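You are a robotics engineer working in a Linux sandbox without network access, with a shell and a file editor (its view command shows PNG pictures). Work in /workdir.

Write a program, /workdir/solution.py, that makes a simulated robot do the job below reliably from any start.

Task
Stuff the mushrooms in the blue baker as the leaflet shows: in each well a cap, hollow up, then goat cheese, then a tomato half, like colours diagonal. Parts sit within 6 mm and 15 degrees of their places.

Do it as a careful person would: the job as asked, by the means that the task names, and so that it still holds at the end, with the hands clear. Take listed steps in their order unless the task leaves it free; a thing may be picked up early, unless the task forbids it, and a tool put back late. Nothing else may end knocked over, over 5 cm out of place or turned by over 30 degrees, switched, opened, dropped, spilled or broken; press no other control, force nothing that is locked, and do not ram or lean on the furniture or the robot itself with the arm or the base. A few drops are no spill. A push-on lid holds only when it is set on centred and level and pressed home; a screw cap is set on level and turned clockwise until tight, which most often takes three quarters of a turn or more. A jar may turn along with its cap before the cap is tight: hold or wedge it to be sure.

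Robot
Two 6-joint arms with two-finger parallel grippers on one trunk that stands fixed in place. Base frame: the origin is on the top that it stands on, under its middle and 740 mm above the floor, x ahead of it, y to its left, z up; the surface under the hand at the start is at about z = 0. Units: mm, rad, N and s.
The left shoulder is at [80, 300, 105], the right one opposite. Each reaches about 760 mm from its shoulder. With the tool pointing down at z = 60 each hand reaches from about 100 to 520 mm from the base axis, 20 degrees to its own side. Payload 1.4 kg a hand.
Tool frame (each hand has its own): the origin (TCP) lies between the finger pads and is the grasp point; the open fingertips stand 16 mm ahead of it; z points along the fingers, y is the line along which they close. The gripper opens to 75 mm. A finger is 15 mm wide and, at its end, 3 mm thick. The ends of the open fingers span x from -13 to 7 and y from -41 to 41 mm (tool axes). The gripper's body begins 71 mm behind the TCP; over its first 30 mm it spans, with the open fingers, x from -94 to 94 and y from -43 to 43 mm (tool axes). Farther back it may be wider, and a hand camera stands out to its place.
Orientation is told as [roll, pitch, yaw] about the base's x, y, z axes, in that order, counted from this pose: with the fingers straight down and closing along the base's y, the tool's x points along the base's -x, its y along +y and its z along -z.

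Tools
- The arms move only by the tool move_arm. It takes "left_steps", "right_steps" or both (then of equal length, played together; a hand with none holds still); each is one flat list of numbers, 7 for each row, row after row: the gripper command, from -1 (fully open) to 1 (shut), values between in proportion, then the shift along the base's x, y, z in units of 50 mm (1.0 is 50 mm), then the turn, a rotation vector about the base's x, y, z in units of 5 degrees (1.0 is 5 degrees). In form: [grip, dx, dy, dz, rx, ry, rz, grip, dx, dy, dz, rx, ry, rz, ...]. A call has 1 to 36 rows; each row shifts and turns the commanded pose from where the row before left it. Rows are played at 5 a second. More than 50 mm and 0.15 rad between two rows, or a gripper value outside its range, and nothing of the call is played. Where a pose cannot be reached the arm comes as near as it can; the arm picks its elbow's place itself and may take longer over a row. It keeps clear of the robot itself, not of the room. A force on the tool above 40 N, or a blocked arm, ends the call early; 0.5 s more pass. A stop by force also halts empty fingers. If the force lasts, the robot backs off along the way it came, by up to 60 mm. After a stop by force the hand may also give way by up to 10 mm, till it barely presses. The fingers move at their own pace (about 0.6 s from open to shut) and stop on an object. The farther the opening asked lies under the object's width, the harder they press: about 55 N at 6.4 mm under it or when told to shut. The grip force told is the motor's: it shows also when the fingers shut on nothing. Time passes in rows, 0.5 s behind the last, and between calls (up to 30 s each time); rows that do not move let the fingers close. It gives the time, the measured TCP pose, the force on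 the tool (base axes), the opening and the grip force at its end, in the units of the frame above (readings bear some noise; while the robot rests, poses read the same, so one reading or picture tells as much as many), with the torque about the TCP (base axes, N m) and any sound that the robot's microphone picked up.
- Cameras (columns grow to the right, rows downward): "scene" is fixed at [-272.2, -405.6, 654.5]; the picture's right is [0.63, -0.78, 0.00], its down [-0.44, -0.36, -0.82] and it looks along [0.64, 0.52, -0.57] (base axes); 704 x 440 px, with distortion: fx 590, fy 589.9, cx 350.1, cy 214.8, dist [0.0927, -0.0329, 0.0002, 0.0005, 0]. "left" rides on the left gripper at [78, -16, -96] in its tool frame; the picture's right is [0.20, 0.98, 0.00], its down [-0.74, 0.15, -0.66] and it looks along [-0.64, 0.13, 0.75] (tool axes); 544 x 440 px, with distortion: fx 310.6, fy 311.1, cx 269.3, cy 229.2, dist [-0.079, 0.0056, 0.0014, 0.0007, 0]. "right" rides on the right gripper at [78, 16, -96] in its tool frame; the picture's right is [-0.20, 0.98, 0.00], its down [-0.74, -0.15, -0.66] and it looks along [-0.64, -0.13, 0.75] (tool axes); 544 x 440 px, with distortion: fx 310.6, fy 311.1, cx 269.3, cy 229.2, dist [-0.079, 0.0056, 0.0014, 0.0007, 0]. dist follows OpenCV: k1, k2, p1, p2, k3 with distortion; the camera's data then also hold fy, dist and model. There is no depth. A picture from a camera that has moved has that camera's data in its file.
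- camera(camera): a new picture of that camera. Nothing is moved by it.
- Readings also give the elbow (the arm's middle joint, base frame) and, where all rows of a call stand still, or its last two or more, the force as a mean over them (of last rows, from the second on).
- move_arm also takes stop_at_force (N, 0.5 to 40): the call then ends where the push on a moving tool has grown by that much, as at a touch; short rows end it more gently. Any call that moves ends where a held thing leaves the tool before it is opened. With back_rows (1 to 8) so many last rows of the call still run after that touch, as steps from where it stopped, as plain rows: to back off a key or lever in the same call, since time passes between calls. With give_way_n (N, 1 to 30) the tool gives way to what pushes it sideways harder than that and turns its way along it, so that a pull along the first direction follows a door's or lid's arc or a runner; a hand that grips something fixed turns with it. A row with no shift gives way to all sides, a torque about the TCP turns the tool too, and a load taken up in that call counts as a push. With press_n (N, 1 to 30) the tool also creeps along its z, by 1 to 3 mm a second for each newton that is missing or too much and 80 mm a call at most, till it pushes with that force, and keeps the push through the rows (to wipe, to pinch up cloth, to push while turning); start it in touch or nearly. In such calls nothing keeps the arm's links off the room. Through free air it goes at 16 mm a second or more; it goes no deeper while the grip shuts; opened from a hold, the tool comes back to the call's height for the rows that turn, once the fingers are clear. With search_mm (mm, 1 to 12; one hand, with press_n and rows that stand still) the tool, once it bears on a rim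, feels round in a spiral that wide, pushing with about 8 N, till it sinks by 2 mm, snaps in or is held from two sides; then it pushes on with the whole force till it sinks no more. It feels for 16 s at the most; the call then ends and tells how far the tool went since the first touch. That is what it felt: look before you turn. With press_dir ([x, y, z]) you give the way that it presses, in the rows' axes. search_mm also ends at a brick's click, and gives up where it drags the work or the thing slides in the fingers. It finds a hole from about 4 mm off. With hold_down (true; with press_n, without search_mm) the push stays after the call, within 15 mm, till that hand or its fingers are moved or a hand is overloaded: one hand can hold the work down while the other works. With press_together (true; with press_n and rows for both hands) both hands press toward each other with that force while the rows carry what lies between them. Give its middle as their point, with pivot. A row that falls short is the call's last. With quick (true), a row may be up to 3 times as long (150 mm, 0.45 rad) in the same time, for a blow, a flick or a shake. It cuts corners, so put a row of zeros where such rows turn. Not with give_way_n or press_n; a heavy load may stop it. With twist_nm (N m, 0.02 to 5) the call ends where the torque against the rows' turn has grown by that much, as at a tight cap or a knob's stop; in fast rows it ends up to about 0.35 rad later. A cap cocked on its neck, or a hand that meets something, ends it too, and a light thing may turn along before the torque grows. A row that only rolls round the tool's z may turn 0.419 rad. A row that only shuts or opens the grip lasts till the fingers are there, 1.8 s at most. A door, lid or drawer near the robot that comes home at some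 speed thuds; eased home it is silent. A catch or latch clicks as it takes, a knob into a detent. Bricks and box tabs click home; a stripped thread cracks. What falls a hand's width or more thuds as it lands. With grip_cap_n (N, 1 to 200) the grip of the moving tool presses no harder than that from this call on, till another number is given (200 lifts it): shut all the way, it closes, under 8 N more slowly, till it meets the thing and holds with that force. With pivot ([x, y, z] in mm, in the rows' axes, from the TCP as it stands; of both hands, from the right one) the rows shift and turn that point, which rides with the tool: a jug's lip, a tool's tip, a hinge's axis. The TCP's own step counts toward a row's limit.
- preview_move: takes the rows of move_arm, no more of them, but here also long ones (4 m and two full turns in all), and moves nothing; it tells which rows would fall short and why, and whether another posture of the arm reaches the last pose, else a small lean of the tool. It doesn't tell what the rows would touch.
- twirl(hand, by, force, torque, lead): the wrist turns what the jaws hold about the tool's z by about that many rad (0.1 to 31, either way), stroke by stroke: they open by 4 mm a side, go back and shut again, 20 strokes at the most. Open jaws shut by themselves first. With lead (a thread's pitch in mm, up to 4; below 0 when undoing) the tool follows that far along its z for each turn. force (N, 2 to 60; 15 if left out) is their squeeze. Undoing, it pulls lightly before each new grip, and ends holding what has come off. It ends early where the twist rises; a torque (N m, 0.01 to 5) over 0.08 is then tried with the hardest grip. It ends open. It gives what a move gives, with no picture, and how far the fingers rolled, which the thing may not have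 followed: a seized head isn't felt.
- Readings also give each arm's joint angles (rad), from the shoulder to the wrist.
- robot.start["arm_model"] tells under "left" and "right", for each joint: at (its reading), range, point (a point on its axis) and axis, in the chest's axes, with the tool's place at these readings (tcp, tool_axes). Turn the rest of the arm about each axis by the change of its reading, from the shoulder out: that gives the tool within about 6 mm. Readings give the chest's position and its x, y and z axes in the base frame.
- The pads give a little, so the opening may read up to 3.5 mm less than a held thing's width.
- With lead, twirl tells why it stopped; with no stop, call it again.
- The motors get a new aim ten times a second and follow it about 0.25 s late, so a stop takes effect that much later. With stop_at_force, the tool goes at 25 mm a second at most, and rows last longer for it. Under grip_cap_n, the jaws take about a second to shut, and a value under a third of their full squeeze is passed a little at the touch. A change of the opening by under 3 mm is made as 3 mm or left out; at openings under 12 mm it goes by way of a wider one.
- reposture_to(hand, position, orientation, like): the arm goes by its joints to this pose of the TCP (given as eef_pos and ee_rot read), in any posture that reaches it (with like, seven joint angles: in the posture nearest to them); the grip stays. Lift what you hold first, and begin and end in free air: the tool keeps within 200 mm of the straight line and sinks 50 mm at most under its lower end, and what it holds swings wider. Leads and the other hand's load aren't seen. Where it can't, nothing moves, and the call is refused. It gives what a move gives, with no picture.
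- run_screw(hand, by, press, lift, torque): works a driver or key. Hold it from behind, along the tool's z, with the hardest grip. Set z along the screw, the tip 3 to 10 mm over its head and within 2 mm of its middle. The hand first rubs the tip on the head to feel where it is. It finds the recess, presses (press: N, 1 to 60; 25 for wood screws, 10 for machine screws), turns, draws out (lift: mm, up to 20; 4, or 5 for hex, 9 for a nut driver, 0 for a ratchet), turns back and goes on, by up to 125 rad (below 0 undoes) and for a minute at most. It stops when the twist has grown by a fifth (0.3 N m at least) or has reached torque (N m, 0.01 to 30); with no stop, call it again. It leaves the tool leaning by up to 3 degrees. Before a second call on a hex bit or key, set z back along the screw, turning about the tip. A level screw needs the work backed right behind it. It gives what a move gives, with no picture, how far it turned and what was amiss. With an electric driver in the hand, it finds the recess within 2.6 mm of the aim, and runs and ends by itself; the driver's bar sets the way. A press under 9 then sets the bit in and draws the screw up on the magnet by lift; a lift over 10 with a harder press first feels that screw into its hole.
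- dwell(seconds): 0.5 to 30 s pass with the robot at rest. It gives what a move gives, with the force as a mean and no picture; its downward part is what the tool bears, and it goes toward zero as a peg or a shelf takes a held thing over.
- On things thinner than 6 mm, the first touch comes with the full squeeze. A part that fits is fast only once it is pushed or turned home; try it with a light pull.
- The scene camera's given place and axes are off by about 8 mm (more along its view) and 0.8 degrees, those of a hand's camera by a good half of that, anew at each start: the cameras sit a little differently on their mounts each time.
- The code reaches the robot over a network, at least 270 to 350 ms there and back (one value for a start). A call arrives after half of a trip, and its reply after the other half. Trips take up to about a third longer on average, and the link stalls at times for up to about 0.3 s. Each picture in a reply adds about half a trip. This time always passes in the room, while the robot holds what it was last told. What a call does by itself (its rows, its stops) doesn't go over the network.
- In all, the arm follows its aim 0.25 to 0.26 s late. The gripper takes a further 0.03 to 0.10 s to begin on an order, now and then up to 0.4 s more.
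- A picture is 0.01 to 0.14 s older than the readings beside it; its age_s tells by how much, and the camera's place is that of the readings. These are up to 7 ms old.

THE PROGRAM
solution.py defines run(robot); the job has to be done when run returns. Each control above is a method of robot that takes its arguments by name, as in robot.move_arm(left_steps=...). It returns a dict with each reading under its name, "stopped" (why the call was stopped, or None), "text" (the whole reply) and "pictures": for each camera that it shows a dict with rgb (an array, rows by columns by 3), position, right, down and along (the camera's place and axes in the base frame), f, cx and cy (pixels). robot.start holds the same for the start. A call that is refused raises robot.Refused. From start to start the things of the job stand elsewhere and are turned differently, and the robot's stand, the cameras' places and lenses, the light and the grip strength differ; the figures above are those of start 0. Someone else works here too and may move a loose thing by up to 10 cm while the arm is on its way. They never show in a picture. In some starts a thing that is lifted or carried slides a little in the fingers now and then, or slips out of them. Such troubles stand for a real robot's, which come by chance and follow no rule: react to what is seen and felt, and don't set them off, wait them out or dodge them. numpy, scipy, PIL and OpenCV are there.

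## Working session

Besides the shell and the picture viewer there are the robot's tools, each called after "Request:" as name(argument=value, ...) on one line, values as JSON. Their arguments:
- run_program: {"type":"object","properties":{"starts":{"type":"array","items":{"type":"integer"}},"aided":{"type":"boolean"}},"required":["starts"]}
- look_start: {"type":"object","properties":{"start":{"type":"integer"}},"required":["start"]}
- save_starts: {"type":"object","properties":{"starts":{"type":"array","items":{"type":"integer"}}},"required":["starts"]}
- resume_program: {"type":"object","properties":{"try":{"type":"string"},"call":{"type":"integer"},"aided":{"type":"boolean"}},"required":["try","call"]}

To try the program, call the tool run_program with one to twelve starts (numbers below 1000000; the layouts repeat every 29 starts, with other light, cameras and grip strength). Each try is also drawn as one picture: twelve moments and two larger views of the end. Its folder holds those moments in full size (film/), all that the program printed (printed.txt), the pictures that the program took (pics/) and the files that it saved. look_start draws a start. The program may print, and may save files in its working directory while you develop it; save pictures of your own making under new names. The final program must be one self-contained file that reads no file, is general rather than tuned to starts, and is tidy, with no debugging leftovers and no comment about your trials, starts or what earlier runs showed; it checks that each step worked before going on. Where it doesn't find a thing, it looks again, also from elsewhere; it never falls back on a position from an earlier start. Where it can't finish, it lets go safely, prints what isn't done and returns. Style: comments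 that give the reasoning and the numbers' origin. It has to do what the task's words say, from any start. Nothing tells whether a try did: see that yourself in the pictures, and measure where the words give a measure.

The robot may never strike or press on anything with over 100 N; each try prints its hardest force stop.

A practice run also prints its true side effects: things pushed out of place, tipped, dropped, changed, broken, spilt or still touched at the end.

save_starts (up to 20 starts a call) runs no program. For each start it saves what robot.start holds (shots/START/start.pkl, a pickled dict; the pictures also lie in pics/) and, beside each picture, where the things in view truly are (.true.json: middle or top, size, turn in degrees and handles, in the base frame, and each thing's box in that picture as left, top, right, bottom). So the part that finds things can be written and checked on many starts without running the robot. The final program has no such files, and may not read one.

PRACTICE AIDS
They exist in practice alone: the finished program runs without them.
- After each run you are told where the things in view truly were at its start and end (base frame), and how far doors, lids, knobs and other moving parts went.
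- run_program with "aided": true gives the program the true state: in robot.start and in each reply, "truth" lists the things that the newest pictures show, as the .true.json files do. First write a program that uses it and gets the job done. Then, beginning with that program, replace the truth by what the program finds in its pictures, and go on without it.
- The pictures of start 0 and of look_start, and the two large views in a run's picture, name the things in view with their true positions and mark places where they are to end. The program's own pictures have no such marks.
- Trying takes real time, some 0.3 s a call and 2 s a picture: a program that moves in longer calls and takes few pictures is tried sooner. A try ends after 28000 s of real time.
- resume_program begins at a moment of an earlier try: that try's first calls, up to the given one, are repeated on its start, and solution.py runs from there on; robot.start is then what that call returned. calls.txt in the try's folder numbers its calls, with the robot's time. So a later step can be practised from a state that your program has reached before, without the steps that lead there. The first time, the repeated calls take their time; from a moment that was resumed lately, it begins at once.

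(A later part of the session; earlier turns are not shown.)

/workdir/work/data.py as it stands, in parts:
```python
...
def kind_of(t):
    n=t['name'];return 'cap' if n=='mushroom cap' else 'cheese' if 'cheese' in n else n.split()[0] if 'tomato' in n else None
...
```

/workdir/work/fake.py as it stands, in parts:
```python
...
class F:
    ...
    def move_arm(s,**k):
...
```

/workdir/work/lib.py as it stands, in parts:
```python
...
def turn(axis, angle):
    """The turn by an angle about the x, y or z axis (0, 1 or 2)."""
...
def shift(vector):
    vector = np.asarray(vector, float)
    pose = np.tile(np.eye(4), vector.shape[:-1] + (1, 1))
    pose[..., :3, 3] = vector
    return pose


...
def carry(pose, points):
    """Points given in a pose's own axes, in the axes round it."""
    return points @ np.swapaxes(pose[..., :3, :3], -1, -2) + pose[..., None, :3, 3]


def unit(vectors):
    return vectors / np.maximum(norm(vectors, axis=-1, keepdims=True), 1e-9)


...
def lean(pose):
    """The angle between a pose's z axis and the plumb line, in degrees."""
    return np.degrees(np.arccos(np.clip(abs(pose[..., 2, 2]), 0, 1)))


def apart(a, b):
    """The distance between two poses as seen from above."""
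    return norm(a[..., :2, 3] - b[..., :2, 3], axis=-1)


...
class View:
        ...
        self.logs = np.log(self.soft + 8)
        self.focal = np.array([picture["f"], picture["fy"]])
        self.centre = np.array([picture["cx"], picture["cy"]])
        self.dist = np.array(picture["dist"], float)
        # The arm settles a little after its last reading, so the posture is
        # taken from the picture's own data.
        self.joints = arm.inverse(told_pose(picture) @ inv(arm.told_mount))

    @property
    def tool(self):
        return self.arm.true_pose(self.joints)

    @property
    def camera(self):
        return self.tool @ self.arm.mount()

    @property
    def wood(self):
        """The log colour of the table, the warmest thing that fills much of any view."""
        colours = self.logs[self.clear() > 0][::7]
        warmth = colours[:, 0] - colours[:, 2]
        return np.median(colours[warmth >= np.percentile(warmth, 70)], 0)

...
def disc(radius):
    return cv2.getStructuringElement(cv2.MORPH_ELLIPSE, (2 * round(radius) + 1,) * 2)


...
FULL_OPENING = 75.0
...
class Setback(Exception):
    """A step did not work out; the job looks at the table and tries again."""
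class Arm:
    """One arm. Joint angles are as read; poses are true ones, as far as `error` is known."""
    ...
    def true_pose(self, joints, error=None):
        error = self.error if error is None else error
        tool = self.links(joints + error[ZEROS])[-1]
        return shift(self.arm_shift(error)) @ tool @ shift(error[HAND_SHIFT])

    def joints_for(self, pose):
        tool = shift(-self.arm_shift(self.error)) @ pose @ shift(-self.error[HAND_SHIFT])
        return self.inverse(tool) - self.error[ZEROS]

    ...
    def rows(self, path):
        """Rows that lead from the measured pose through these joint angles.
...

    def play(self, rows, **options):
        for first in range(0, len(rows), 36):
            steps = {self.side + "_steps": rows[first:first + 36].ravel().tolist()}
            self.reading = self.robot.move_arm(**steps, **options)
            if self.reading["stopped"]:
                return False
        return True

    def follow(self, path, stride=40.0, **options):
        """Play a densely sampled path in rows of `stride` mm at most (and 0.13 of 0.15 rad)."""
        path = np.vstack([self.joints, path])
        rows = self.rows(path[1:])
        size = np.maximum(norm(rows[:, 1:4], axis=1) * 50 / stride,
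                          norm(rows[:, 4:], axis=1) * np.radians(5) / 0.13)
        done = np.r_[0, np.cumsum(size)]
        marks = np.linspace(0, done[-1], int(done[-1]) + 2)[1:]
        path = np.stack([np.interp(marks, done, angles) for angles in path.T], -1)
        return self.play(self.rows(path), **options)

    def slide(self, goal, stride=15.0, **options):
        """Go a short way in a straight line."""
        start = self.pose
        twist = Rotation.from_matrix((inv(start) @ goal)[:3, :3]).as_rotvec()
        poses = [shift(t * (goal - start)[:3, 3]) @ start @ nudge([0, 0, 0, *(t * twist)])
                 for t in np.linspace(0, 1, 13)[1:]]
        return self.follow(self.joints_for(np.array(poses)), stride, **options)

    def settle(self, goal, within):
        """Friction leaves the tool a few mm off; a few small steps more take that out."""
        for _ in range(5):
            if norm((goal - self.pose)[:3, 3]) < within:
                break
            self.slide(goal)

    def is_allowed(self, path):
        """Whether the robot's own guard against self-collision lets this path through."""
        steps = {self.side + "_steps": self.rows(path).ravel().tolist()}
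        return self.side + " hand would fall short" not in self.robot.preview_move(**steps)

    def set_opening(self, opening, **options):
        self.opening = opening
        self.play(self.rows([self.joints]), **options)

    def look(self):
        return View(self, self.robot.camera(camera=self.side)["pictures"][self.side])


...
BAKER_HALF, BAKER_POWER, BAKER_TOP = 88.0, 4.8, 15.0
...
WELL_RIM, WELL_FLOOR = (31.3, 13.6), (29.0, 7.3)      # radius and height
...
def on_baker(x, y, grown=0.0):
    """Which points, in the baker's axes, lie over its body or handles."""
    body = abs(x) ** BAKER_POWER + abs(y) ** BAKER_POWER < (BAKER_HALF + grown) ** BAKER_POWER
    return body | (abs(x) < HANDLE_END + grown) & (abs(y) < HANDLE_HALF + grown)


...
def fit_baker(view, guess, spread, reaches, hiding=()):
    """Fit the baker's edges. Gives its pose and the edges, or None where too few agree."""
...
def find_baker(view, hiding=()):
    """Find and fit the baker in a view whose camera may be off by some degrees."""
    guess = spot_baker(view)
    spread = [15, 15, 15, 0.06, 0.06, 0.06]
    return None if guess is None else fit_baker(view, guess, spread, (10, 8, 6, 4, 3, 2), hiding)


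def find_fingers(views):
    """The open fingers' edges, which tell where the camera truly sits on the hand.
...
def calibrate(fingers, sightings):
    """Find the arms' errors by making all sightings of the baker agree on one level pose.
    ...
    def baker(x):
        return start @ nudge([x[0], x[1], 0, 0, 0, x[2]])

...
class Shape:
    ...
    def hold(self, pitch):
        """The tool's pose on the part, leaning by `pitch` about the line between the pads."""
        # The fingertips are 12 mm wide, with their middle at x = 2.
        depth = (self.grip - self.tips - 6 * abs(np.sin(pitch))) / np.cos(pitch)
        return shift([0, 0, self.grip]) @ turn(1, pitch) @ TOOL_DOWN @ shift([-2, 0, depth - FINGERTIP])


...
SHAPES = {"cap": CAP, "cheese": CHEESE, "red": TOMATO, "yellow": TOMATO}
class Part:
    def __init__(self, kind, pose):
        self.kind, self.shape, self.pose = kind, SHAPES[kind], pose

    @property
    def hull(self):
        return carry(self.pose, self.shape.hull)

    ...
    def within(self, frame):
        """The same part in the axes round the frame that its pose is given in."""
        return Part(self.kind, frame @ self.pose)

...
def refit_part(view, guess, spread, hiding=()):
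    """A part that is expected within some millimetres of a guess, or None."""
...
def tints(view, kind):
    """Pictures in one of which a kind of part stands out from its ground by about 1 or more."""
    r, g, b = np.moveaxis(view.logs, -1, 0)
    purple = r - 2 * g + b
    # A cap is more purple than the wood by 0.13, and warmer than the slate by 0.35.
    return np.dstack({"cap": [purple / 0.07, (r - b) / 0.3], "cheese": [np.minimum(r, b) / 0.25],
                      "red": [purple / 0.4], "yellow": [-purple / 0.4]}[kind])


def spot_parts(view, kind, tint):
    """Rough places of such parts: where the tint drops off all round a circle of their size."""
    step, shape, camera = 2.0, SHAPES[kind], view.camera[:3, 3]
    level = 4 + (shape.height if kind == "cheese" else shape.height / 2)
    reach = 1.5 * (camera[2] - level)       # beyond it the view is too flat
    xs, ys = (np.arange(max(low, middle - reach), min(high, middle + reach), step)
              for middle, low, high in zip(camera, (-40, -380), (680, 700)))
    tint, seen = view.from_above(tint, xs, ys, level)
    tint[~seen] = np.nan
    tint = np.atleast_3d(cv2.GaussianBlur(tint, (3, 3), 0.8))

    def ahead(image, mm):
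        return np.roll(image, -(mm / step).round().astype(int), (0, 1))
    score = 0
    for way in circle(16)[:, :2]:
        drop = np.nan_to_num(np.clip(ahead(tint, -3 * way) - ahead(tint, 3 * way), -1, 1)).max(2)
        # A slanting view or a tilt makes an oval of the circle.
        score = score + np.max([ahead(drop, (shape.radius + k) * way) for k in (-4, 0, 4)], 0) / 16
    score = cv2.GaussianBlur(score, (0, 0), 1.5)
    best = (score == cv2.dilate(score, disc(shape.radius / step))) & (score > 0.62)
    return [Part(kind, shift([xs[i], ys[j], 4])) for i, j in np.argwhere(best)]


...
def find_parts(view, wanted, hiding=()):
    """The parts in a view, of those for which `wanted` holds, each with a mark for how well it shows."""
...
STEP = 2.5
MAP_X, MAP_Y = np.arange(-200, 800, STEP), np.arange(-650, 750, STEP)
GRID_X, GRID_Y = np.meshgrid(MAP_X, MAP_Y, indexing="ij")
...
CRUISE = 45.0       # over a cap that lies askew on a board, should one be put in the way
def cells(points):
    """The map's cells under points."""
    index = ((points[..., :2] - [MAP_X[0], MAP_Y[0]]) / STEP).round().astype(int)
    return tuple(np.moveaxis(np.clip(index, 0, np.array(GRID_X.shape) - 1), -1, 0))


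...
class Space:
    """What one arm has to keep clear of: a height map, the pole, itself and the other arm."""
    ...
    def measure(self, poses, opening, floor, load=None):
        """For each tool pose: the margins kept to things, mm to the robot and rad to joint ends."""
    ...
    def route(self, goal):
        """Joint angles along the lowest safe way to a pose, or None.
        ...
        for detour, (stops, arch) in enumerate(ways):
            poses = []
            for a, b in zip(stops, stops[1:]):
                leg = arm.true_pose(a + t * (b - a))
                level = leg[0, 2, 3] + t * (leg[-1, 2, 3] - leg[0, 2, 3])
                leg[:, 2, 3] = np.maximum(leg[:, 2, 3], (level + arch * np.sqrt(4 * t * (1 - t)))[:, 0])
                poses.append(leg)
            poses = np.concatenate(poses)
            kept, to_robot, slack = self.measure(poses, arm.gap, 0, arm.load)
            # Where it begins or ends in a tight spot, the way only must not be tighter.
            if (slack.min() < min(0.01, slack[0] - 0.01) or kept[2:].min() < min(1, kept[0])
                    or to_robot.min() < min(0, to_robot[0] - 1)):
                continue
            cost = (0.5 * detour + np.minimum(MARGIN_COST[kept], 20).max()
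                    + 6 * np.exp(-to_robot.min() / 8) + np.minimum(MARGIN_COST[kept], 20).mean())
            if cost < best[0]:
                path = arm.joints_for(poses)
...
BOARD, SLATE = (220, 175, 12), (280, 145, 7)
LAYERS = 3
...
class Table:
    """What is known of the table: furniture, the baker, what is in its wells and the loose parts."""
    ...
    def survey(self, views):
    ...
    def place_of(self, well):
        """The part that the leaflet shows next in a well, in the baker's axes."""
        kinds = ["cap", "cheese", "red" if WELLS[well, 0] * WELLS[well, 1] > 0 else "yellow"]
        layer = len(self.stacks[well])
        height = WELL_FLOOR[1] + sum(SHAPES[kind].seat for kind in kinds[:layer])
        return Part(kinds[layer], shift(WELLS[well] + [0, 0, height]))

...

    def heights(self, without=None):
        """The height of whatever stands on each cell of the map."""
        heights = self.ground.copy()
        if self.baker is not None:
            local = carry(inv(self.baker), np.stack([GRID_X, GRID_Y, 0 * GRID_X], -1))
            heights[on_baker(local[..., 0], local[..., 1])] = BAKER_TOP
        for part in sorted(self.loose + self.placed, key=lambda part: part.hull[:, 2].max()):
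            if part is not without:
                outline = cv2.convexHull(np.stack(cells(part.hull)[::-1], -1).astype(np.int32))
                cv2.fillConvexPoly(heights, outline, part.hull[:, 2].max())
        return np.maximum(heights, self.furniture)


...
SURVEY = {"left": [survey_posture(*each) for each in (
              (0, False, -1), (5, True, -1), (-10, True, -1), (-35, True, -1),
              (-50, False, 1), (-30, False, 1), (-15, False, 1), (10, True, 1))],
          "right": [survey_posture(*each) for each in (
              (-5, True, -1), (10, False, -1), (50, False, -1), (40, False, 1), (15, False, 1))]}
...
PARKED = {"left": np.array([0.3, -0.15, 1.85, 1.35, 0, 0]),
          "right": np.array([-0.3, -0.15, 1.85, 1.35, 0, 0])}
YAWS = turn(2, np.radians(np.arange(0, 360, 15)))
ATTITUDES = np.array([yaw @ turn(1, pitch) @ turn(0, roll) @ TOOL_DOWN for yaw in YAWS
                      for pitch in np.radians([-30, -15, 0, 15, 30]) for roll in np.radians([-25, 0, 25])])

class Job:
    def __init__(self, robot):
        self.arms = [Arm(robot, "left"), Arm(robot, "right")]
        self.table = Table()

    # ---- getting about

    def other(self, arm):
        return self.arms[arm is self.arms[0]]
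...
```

```bash
cd /workdir && python3 - <<'E'
p='/workdir/src/55_find.py';s=open(p).read()
a=s.index('    # A cap is more purple than the wood');b=s.index('def spot_parts')
s=s[:a]+'''    if kind == "cap":
        # It is more purple than the wood by 0.13 and warmer than the slate by 0.35; meat is redder.
        return np.dstack([purple / 0.07, (r - b) / 0.3]) - np.float32(10) * (purple > 0.45)[..., None]
    return np.dstack([{"cheese": np.minimum(r, b) / 0.25, "red": purple / 0.4, "yellow": -purple / 0.4}[kind]])


'''+s[b:]
open(p,'w').write(s)

p='/workdir/src/50_parts.py';s=open(p).read()
s=s.replace('''        self.kind, self.shape, self.pose = kind, SHAPES[kind], pose
''','''        self.kind, self.shape, self.pose = kind, SHAPES[kind], pose
        self.doubts = 0     # how often it was looked for here in vain
''')
s=s.rstrip()+'''

    def level(self):
        """The same part standing level, its middle where it was."""
        return Part(self.kind, shift(self.middle - [0, 0, self.shape.height / 2]))

    def overlaps(self, other):
        return apart(self.pose, other.pose) < max(self.shape.radius, other.shape.radius) + 3


'''
open(p,'w').write(s)

p='/workdir/src/30_arm.py';s=open(p).read()
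a=s.index('    def play(');b=s.index('    def follow(')
s=s[:a]+'''    def play(self, rows, **options):
        for first in range(0, len(rows), 36):
            steps = {self.side + "_steps": rows[first:first + 36].ravel().tolist()}
            self.reading = self.robot.move_arm(**steps, **options)
            if self.reading["stopped"]:
                raise Setback(self.reading["stopped"])

'''+s[b:]
s=s.replace("        return self.play(self.rows(path), **options)","        self.play(self.rows(path), **options)").replace("        return self.follow(self.joints_for","        self.follow(self.joints_for")
a=s.index('    def settle(');b=s.index('    def is_allowed(')
s=s[:a]+'''    def settle(self, goal):
        """Friction leaves the tool a few mm off; some small steps more take that out.

        Gives what is left. Each step down adds to the push if the tool already
        bears on something, so they add up to 3 mm at most.
        """
        push = 3.0
        for _ in range(6):
            miss = (goal - self.pose)[:3, 3]
            down = np.clip(-miss[2], 0, push)
            if norm(miss[:2]) < 0.8 and down < 0.8 and miss[2] < 1.2:
                break
            push -= down
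            self.slide(shift([0, 0, max(-miss[2], 0) - down]) @ goal)
        return (goal - self.pose)[:3, 3]

'''+s[b:]
s=s.replace("self.play(self.rows([self.joints]), **options)","self.play(np.array([[1 - 2 * opening / FULL_OPENING, 0, 0, 0, 0, 0, 0]]), **options)")
s=s.replace('''    @property
    def joints(self):''','''    @property
    def width(self):
        """The widest that the fingers stand during the next move."""
        return max(self.gap, self.opening)

    @property
    def joints(self):''')
open(p,'w').write(s.rstrip()+'\n\n\n')

p='/workdir/src/60_room.py';s=open(p).read()
s=s.replace("self.measure(poses, arm.gap, 0, arm.load)","self.measure(poses, arm.width, -10, arm.load)")
open(p,'w').write(s)

p='/workdir/src/62_table.py';s=open(p).read()
a=s.index('    def heights(self')
s=s[:a]+'''    def could_be_loose(self, part):
        """Whether something seen lies where a loose part can; the leaflet's pictures don't."""
        return (self.furniture[cells(part.middle)] == 0 and lean(part.pose) < 50 and -12 < part.pose[2, 3] < 50
                and not any(each.kind == part.kind and each.overlaps(part) for each in self.placed))

    def note(self, parts):
        """Take in parts as just seen, the best seen first, in place of what was known there."""
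        fresh = []
        for part in parts:
            if not any(map(part.overlaps, fresh)):
                fresh.append(part)
        self.loose = fresh + [old for old in self.loose if not any(map(old.overlaps, fresh))]
        return fresh

    def covers(self, part, well):
        """Whether a loose part is in the way of filling a well."""
        middle = self.place_of(well).within(self.baker).pose
        return apart(part.pose, middle) < part.shape.radius + WELL_RIM[0]

    def heights(self, without=()):
        """The height of whatever stands on each cell of the map."""
        heights = self.ground.copy()
        if self.baker is not None:
            local = carry(inv(self.baker), np.stack([GRID_X, GRID_Y, 0 * GRID_X], -1))
            heights[on_baker(local[..., 0], local[..., 1])] = BAKER_TOP
        for part in sorted(self.loose + self.placed, key=lambda part: part.hull[:, 2].max()):
            if all(apart(part.pose, pose) > 10 for pose in without):
                outline = cv2.convexHull(np.stack(cells(part.hull)[::-1], -1).astype(np.int32))
                cv2.fillConvexPoly(heights, outline, part.hull[:, 2].max())
        return np.maximum(heights, self.furniture)

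    def free_spots(self, kind):
        """Places to put a part down for a while: level, bare and in easy reach of both hands."""
        heights = self.heights()
        free = self.bare & (heights == self.ground) & (heights <= SLATE[2])
        level = cv2.morphologyEx(heights, cv2.MORPH_GRADIENT, disc(1)) == 0
        to_edge, to_thing = (cv2.distanceTransform(np.uint8(each), cv2.DIST_L2, 3) * STEP - SHAPES[kind].radius
                             for each in (free & level, free))
        score = np.minimum(to_thing, 40) + np.minimum(to_edge, 20) - 0.2 * np.hypot(GRID_X - 260, GRID_Y - 20)
        score[to_edge < 8] = -np.inf
        spots = []
        while len(spots) < 4 and score.max() > -np.inf:
            i, j = np.unravel_index(score.argmax(), score.shape)
            spots.append(Part(kind, shift([MAP_X[i], MAP_Y[j], heights[i, j]])))
            score[np.hypot(GRID_X - MAP_X[i], GRID_Y - MAP_Y[j]) < 70] = -np.inf
        return spots


'''
open(p,'w').write(s)

p='/workdir/src/70_job.py';s=open(p).read()
s=s[:s.index('class Job:')].rstrip()+'''
PITCHES = np.radians(np.arange(-45, 46, 7.5))
SEARCH_POINTS = np.array([[x, y, 10.0] for x in (110, 280, 450) for y in range(-260, 650, 150)])

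HOVER = 50.0            # the hand looks at a part from this far back along its fingers
GRIP_FORCE = 4.0        # soft food dents from 7 N, and the heaviest part weighs some tenths of a newton
PICK_PLAY, RELEASE_PLAY = 7.0, 4.0      # mm between each pad and the part
DETOUR = 8.0            # the cost of putting a part down on the way and taking it anew
# The task allows 6 mm and 15 degrees; the rest is left for what the pictures are off.
ALLOWED_MISS, ALLOWED_LEAN = 3.5, 11.0
# How far a part may be from where it was last seen (mm, and rad of tilt), and the baker.
PART_SPREAD, BAKER_SPREAD = [6, 6, 6, 0.2, 0.2], [4, 4, 3, 0.02, 0.02, 0.02]
MOST_SETBACKS, MOST_IN_A_ROW = 60, 14


class Job:
    def __init__(self, robot):
        self.robot, self.arms = robot, [Arm(robot, "left"), Arm(robot, "right")]
        self.table = Table()
        self.setbacks = self.in_a_row = 0
        self.chance = np.random.default_rng(0)

    # ---- getting about

    def other(self, arm):
        return self.arms[arm is self.arms[0]]

    def space(self, arm, without=()):
        return Space(arm, self.other(arm), self.table.heights(without))

    def whim(self, shape):
        """Chance costs that grow with each setback, so that the next try is made another way."""
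        return self.chance.random(shape) * min(self.in_a_row, 4)

    def go_to_best(self, arm, poses, cost):
        """Go to the cheapest of some poses to which there is a free way, and tell which it is."""
        space = self.space(arm)
        for best in np.argsort(cost)[:8]:
            path = space.route(poses[best]) if np.isfinite(cost[best]) else None
            if path is not None:
                arm.follow(path, 30.0 if arm.load else 45.0)
                return best
        raise Setback("no free way")

    def take_posture(self, arm, joints):
        self.go_to_best(arm, [arm.true_pose(joints)], [0])

    def park(self, arm):
        if abs(arm.joints - PARKED[arm.side]).max() > 0.1:
            self.take_posture(arm, PARKED[arm.side])

    def look_at(self, arm, target, distances, penalty=lambda joints: 0):
        """Take the camera to where it has a point in plain sight, from steeply above if it can."""
        self.park(self.other(arm))
        if arm.load is None:
            arm.opening = FULL_OPENING
        mount = arm.mount()
        aim = unit(mount[:3, :3] @ [0, -0.33, 1])       # the picture's free part, over the fingertips
        poses = np.concatenate([shift(target) @ ATTITUDES @ shift(-mount[:3, 3] - aim * distance)
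                                for distance in distances])
        joints = arm.joints_for(poses)
        slant = np.degrees(np.arccos(-(poses[:, :3, :3] @ aim)[:, 2]))
        self.go_to_best(arm, poses, self.space(arm).cost(poses, arm.width, CRUISE + 15, arm.load)
                        + (slant / 30) ** 2 + 0.3 * abs(joints - arm.joints).max(1)
                        + penalty(joints) + self.whim(len(poses)))
        return arm.look()

    # ---- getting to know the table

    def sweep(self, arm):
        """The survey views of one arm."""
        self.park(self.other(arm))
        views = []
        for joints in SURVEY[arm.side]:
            self.take_posture(arm, joints + [self.whim(1)[0] * -0.05 * arm.sign, 0, 0, 0, 0, 0])
            views.append(arm.look())
        return views

    def sightings(self, arm, views):
        """The baker in these views and in four more, taken with the wrist held otherwise."""
        found = list(filter(None, map(find_baker, views)))
        if found and arm is self.arms[0]:
            self.table.baker = max(found, key=lambda each: len(each[1].points))[0]
        if self.table.baker is None:
            raise Setback("the baker isn't to be seen")
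        seen = [edges.view.joints for _, edges in found]

        def sameness(joints):
            return sum(3 * np.exp(-(((joints - old) / [0.5, 0.5, 0.5, 0.5, 0.5, 1.2]) ** 2).sum(1))
                       for old in seen)

        for _ in range(4):
            view = self.look_at(arm, self.table.baker[:3, 3], (210, 260, 330, 420), sameness)
            seen.append(view.joints)
            found += filter(None, [find_baker(view)])
        return found

    def get_bearings(self):
        views, fingers, sightings = [], [], []
        for arm in self.arms:
            own = self.sweep(arm)
            fingers.append(find_fingers(own))
            sightings += self.sightings(arm, own)
            views += own
        self.table.baker, misfits = calibrate(fingers, sightings)
        if np.percentile(misfits, 85) > 2.5:
            raise Setback("the views of the baker don't agree")
        self.table.survey(views + [edges.view for _, edges in sightings if edges.view not in views])
        self.take_in(views)
        return True

    def take_in(self, views):
        found = [each for view in views for each in find_parts(view, self.table.could_be_loose)]
        return self.table.note(part for part, _ in sorted(found, key=lambda each: -each[1]))

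    def search(self, kinds):
        """Look over the whole table for a missing part."""
        start = self.arms[0].pose[:3, 3]
        for point in sorted(SEARCH_POINTS, key=lambda point: norm(point - start)):
            arm = self.arms[int(point[1] < 0)]
            try:
                fresh = self.take_in([self.look_at(arm, point, (300, 360, 430))])
            except Setback:
                continue
            if any(part.kind in kinds for part in fresh):
                return
        raise Setback("no more of " + " or ".join(sorted(kinds)) + " is to be seen")

    def baker_in(self, view):
        """The baker's pose as this view has it, which is what counts for a hand close by."""
        table, load = self.table, view.arm.load
        hiding = [part.hull for part in table.placed + table.loose]
        hiding += [load.within(view.tool).hull] if load else []
        found = fit_baker(view, table.baker, BAKER_SPREAD, (10, 8, 6, 4, 3, 2), hiding)
        if found is None:
            self.find_baker_anew(view.arm)
            raise Setback("the baker wasn't seen where it stood")
        return found[0]

    def find_baker_anew(self, arm):
        table = self.table
        self.withdraw(arm)
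        view = self.look_at(arm, table.baker[:3, 3], (330, 400))
        found = find_baker(view, [arm.load.within(view.tool).hull] if arm.load else [])
        if found is not None:
            pose = found[0] @ turn(2, 0 if found[0][:2, 0] @ table.baker[:2, 0] > 0 else np.pi)
            table.baker = shift([*pose[:2, 3], 0]) @ turn(2, np.arctan2(pose[1, 0], pose[0, 0]))

    # ---- choosing how to take a part and put it down

    def awkwardness(self, arm, part, tools):
        """The cost of each of some tool poses at a part, the ways there and away included."""
        space, opening = self.space(arm, without=[part.pose]), part.shape.opening(PICK_PLAY)
        # A part may have been seen a little under its ground, by what the arm is off.
        sunk = np.clip(self.table.ground[cells(part.middle)] - part.pose[2, 3], 0, 4)
        poses = shift([0, 0, sunk + 1.5]) @ tools.reshape(-1, 4, 4)
        back = poses @ shift([0, 0, -HOVER])
        slant = np.degrees(np.arccos(unit((back @ arm.mount())[:, :3, 3] - part.middle)[:, 2]))
        cost = (space.cost(poses, opening, -10) + (lean(poses) / 25) ** 2 + (slant / 50) ** 4
                + sum(0.3 * space.cost(each, opening, -10) for each in (back, shift([0, 0, 25]) @ poses)))
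        return cost.reshape(tools.shape[:-2])

    def open_wells(self, part):
        """The wells that can take this part now."""
        table = self.table
        layer = min(map(len, table.stacks))
        return [well for well, stack in enumerate(table.stacks)
                if len(stack) == layer and table.place_of(well).kind == part.kind
                and not any(table.covers(each, well) for each in table.loose if each is not part)]

    def goals(self, part):
        """Where a part can go next: its place, the well (None for a stop on the way) and the cost."""
        table = self.table
        return ([(table.place_of(well).within(table.baker), well, 0) for well in self.open_wells(part)]
                + [(spot, None, DETOUR) for spot in table.free_spots(part.kind)[:2]])

    def onward_cost(self, arm, part):
        """For each pitch of the tool on a part, the cost of getting rid of it again."""
        holds = np.array([part.shape.hold(pitch) for pitch in PITCHES])
        return np.min([extra + self.awkwardness(arm, goal, goal.pose @ YAWS[::2] @ holds[:, None]).min(1)
                       for goal, _, extra in self.goals(part)] + [np.full(len(holds), np.inf)], 0)

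    def grasps(self, arm, part, onward):
        """Tool poses for taking a part, and their costs."""
        tools = part.pose @ YAWS @ np.array([part.shape.hold(pitch) for pitch in PITCHES])[:, None]
        cost = self.awkwardness(arm, part, tools) + (onward + (PITCHES / 0.5) ** 2)[:, None]
        return tools.reshape(-1, 4, 4), cost.ravel()

    def choose(self):
        """The next part to take, with the arm for it and its onward costs."""
        table = self.table
        layer = min(map(len, table.stacks))
        wells = [well for well, stack in enumerate(table.stacks) if len(stack) == layer]
        kinds = {table.place_of(well).kind for well in wells}
        if not any(part.kind in kinds for part in table.loose):
            self.search(kinds)
        # What lies in or next to the baker goes first, which makes room there.
        wanted = [part for part in table.loose
                  if part.kind in kinds or any(table.covers(part, well) for well in wells)]
        for part in sorted(wanted, key=lambda part: (part.doubts, apart(part.pose, table.baker))):
            options = []
            for arm in self.arms:
                if np.isfinite(self.grasps(arm, part, 0)[1].min()):
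                    onward = self.onward_cost(arm, part)
                    options.append((self.grasps(arm, part, onward)[1].min() + self.whim(1)[0], arm, onward))
            cost, arm, onward = min(options, key=lambda each: each[0], default=(np.inf, None, None))
            if np.isfinite(cost):
                return arm, part, onward
        raise Setback("no hand can get at the parts")

    # ---- taking a part and putting it down

    def withdraw(self, arm):
        """Back the fingers away from whatever they are among."""
        if arm.pose[2, 3] < 90:
            arm.slide(arm.pose @ shift([0, 0, -HOVER]))

    def seen_again(self, part, seen):
        """Note a part as just seen, or that it wasn't. Tilts within the fit's scatter count as none."""
        if seen is None:
            part.doubts += 1
            self.table.loose = [each for each in self.table.loose if each.doubts < 2]
            raise Setback(f"the {part.kind} wasn't seen where it lay")
        return self.table.note([seen.level() if lean(seen.pose) < 8 else seen])[0]

    def pick(self, arm, part, onward):
        """Take a part up, unless it turns out to sit right in its well already."""
        view = self.look_at(arm, part.middle, (200, 250, 320))
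        part = self.seen_again(part, next((each for each in self.take_in([view])
                                           if each.kind == part.kind and each.overlaps(part)), None))
        if any(self.table.covers(part, well) and self.accept(view, part, well) for well in self.open_wells(part)):
            return
        arm.opening = part.shape.opening(PICK_PLAY)
        # A second choice is made from close by, where the part's tilt shows best.
        for stay in (0.3, 4.0):
            tools, cost = self.grasps(arm, part, onward)
            hovers = tools @ shift([0, 0, -HOVER])
            cost += stay * abs(arm.joints_for(hovers) - arm.joints).max(1)
            grasp = tools[self.go_to_best(arm, hovers, cost + (self.whim(len(cost)) if stay < 1 else 0))]
            before, part = part, self.seen_again(part, refit_part(arm.look(), part, PART_SPREAD))
            grasp = shift(part.middle - before.middle) @ grasp
            if lean(inv(before.pose) @ part.pose) < 5:
                break
        arm.slide(grasp @ shift([0, 0, -12]), stride=10.0)
        arm.slide(grasp, stride=4.0)
        seen = refit_part(arm.look(), part, [3, 3, 3, 0.05, 0.05]) or part
        grasp = shift(seen.middle - part.middle) @ grasp
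        if norm(arm.settle(grasp)) > 5:
            raise Setback(f"the fingers don't get round the {part.kind}")
        arm.set_opening(0, grip_cap_n=GRIP_FORCE)
        held = seen.within(inv(arm.pose))
        arm.load = held.within(shift([0, -held.middle[1], 0]))      # the fingers centre it
        self.table.loose.remove(part)
        self.check_grip(arm)
        arm.slide(shift([0, 0, 15]) @ arm.pose, stride=5.0)
        arm.slide(grasp @ shift([0, 0, -HOVER]), stride=10.0)
        self.check_grip(arm)

    def check_grip(self, arm):
        # The pads give by up to 3.5 mm.
        if not -6 < arm.gap - 2 * arm.load.shape.radius < 3:
            raise Setback(f"the {arm.load.kind} isn't in the fingers")

    def look_at_load(self, arm):
        """A view from the carrying hand, which also tells how the part sits in the fingers by now."""
        self.check_grip(arm)
        view = arm.look()
        seen = refit_part(view, arm.load.within(view.tool), [4, 4, 4, 0.15, 0.15])
        if seen is not None:
            arm.load = seen.within(inv(view.tool))
        return view

    def aim(self, view, goal, well):
        """Where the carried part's underside is to go, as this view has it."""
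        if well is None:
            return goal.pose[:3, 3]
        place, stack = self.table.place_of(well).pose[:3, 3], self.table.stacks[well]
        # Halfway between its proper place and the middle of what it is to sit on.
        place[:2] = (place[:2] + stack[-1].pose[:2, 3]) / 2 if stack else place[:2]
        return carry(self.baker_in(view), place[None])[0]

    def deliver(self, arm):
        """Put the carried part in a well or, if this hand can't as it holds it, on a free spot."""
        self.park(self.other(arm))
        for stay in (0.3, 4.0, 4.0):
            goals = self.goals(arm.load)
            tools = np.array([goal.pose @ YAWS @ inv(arm.load.pose) for goal, _, _ in goals])
            cost = np.concatenate([extra + self.awkwardness(arm, goal, each)
                                   for (goal, _, extra), each in zip(goals, tools)])
            rise = [[0, 0, max(25, CRUISE - goal.pose[2, 3])] for goal, _, _ in goals]
            hovers = (shift(rise)[:, None] @ tools).reshape(-1, 4, 4)
            cost += stay * abs(arm.joints_for(hovers) - arm.joints).max(1) + self.whim(len(cost))
            goal, well, _ = goals[self.go_to_best(arm, hovers, cost) // len(YAWS)]
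            view = self.look_at_load(arm)
            if lean(arm.pose @ arm.load.pose) < 7:
                break

        def over(place, height):
            return shift(place + [0, 0, height] - (arm.pose @ arm.load.pose)[:3, 3]) @ arm.pose
        # A cheese sinks 10 mm into its cap, so the last look is taken above that.
        above = over(self.aim(view, goal, well), 13 if goal.kind == "cheese" else 7)
        arm.slide(above, stride=8.0)
        arm.settle(above)
        place = self.aim(self.look_at_load(arm), goal, well)
        down = over(place, 0.5)
        arm.settle(over(place, (arm.pose @ arm.load.pose)[2, 3] - place[2]))
        arm.slide(shift([0, 0, 2.5]) @ down, stride=4.0)
        arm.settle(shift([0, 0, 2.5]) @ down)
        arm.slide(down, stride=2.0)
        part = self.release(arm)
        view = arm.look()
        part = self.seen_again(part, refit_part(view, part, PART_SPREAD))
        if well is not None and not self.accept(view, part, well):
            raise Setback(f"the {part.kind} sits askew")

    def release(self, arm):
        part, arm.load = arm.load.within(arm.pose), None
        self.table.loose.append(part)
        arm.set_opening(part.shape.opening(RELEASE_PLAY))
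        arm.slide(shift([0, 0, 15]) @ arm.pose, stride=5.0)
        arm.slide(arm.pose @ shift([0, 0, 15 - HOVER]), stride=10.0)
        return part

    def accept(self, view, part, well):
        """Count a part as placed if it sits right in its well."""
        table = self.table
        sitting, place = part.within(inv(self.baker_in(view))), table.place_of(well)
        # Its height is known far better than one picture tells it, so slide it along the line of sight.
        sight = carry(inv(table.baker), view.camera[None, :3, 3])[0] - sitting.middle
        too_high = sitting.middle[2] - place.middle[2]
        sitting = sitting.within(shift(-sight / sight[2] * np.clip(too_high, -2, 2)))
        if apart(sitting.level().pose, place.pose) > ALLOWED_MISS or lean(sitting.pose) > ALLOWED_LEAN or abs(too_high) > 5:
            return False
        table.loose.remove(part)
        table.stacks[well].append(sitting)
        self.in_a_row = 0
        return True

    # ---- the whole job

    def inspect(self):
        """Check the top layer as a whole; what is amiss counts as loose again."""
        table, arm = self.table, self.arms[0]
        view = self.look_at(arm, table.baker[:3, 3], (260, 320))
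        self.baker_in(view)
        for well, stack in enumerate(table.stacks):
            expected = stack.pop().within(table.baker)
            part = refit_part(view, expected, PART_SPREAD)
            table.loose.append(part or expected)
            if part is not None:
                self.accept(view, part, well)

    def recover(self, setback):
        print("Setback:", setback)
        self.setbacks, self.in_a_row = self.setbacks + 1, self.in_a_row + 1
        for arm in self.arms:
            if arm.load is not None:
                arm.reading = self.robot.dwell(seconds=1)       # for fingers that lost it to close
                try:
                    self.check_grip(arm)
                except Setback:
                    # It lies somewhere below, and is looked for there.
                    below = (arm.pose @ arm.load.pose)[:3, 3]
                    below[2] = self.table.heights()[cells(below)]
                    self.table.loose.append(Part(arm.load.kind, shift(below)))
                    arm.set_opening(arm.load.shape.opening(PICK_PLAY))
                    arm.load = None
            self.withdraw(arm)

    def persist(self, step):
        """Repeat a step until it says that it is done; False if the setbacks get too many."""
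        trouble = None
        while self.setbacks < MOST_SETBACKS and self.in_a_row < MOST_IN_A_ROW:
            try:
                if trouble is not None:
                    trouble, setback = None, trouble
                    self.recover(setback)
                if step():
                    return True
            except (Setback, self.robot.Refused) as setback:
                trouble = setback
        return False

    def work_on(self, layer):
        """One step toward a full layer. True once it is full and has been checked."""
        def full():
            return all(len(stack) > layer for stack in self.table.stacks)
        carrying = [arm for arm in self.arms if arm.load]
        if carrying:
            self.deliver(carrying[0])
        elif not full():
            self.pick(*self.choose())
        else:
            self.inspect()
            if not full():
                raise Setback("the layer doesn't look right")
            return True
        return False

    def stand_back(self):
        for arm in self.arms:
            if arm.load is not None:
                self.deliver(arm)
            arm.opening = FULL_OPENING
            self.park(arm)
        return True


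def run(robot):
    job = Job(robot)
    done = job.persist(job.get_bearings) and all(
        job.persist(lambda: job.work_on(layer)) for layer in range(LAYERS))
    job.setbacks = job.in_a_row = 0
    job.persist(job.stand_back)
    if done:
        print("All four mushrooms are stuffed.")
    else:
        print("Not done. Layers in the four wells:", [len(stack) for stack in job.table.stacks])
'''
open(p,'w').write(s)
E
cat > work/plan.py <<'E'
from data import *
from fake import F
from multiprocessing import Pool
import lib
cv2.setNumThreads(1)
def things(i):
    import json
    T={}
    for f in glob.glob(f'/workdir/shots/{i}/pics/*.true.json'):
        for t in json.load(open(f))['things']:
            if 'centre' in t: T[t['name'],tuple(t['centre'])]=t
    return list(T.values())
def one(i):
    j=Job(F(i));T=j.table;th=things(i);b=[t for t in th if 'baker' in t['name']][0]
    T.baker=shift([*b['centre'][:2],0])@turn(2,np.radians(b['yaw']+90));foot=455 if i==12 else 505
    T.furniture=np.float32((abs(GRID_Y-b['centre'][1])<240)*np.clip((GRID_X-foot+6)*1.73,0,265));T.bare[:]=True
    T.loose=[Part(kind_of(t),shift(np.array(t['centre'])-[0,0,SHAPES[kind_of(t)].height/2])) for t in th if kind_of(t)]
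    for a in j.arms: a.follow(np.linspace(a.joints,PARKED[a.side],10))
    s=f'{i:2} n{len(T.loose)} ';t0=time.time()
    for p in T.loose:
        T.stacks=[[] for _ in range(4)]
        for l in range({'cap':0,'cheese':1}.get(p.kind,2)):
            for w in range(4): T.stacks[w].append(T.place_of(w))
        o=[]
        for a in j.arms:
            if np.isfinite(j.grasps(a,p,0)[1].min()):
                on=j.onward_cost(a,p);c=j.grasps(a,p,on)[1];k=c.argmin()//24;o.append((c.min(),a.side[0],np.degrees(PITCHES[k]).round(),on[k]))
        c=min(o,default=(np.inf,'-',0,0))
        if c[0]>16: s+=f"| {p.kind}{p.middle[:2].round().tolist()} {c[0]:.0f} {c[1]} p{c[2]:.0f} on{c[3]:.0f} "
    return s+f' {time.time()-t0:.0f}s'
if __name__=='__main__': print('\n'.join(Pool(2).map(one,eval(sys.argv[1]))))
E
python3 work/build.py; cd work; export OMP_NUM_THREADS=1 OPENBLAS_NUM_THREADS=1; timeout 570 python3 plan.py "range(29)"
```

```text
 0 n12  6s
 1 n12  6s
 2 n12  6s
 3 n12  6s
 4 n12  6s
 5 n12  6s
 6 n12  6s
 7 n12  6s
 8 n12  6s
 9 n12  6s
10 n12  6s
11 n12  6s
12 n12  6s
13 n12  6s
14 n10  4s
15 n12  6s
16 n12  6s
17 n11  5s
18 n12  7s
19 n12  7s
20 n11  6s
21 n12 | cheese[578.0, -42.0] inf - p0 on0  6s
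22 n12  7s
23 n12  7s
24 n11  6s
25 n12  6s
26 n12  7s
27 n12 | cheese[560.0, -78.0] inf - p0 on0  6s
28 n12  7s
```

```bash
cd /workdir && ls && wc -l src/*.py && ls work runs
```

```text
pics
runs
shots
solution.py
src
start0
work
    8 src/00_head.py
   74 src/10_geometry.py
  125 src/20_view.py
  176 src/30_arm.py
  156 src/40_baker.py
   68 src/50_parts.py
  150 src/55_find.py
  108 src/60_room.py
  143 src/62_table.py
  437 src/70_job.py
 1445 total
runs:
002_start1
004_start0
005_start0
006_start1
006_start19
006_start2
007_start0
008_start1
009_start0
009_start14
010_start14
010_start33
010_start38
010_start41
010_start44
010_start46
010_start50
010_start53

work:
base.py
bfit.py
build.py
c1.py
cal.pkl
cam.py
data.py
det.pkl
devlog.py
e1.py
e2.py
e3.py
fake.py
g1.py
kin.py
leaf.png
lib.py
m0.png
m1.png
m1.py
m2.png
m2.py
m3.png
m3.py
m4.png
mont.py
p1.py
p10.py
p11.py
p2.py
p3.py
p4.py
p5.py
p6.py
p7.py
p8.py
p9.py
plan.py
s.png
s1.png
sheet.py
t1.py
t10.py
t11.py
t12.py
t13.py
t14.py
t14b.py
t15.py
t16.py
t17.py
t2.py
t3.py
t4.py
t5.py
t6.py
t7.py
t8.py
t9.py
tab.py
```

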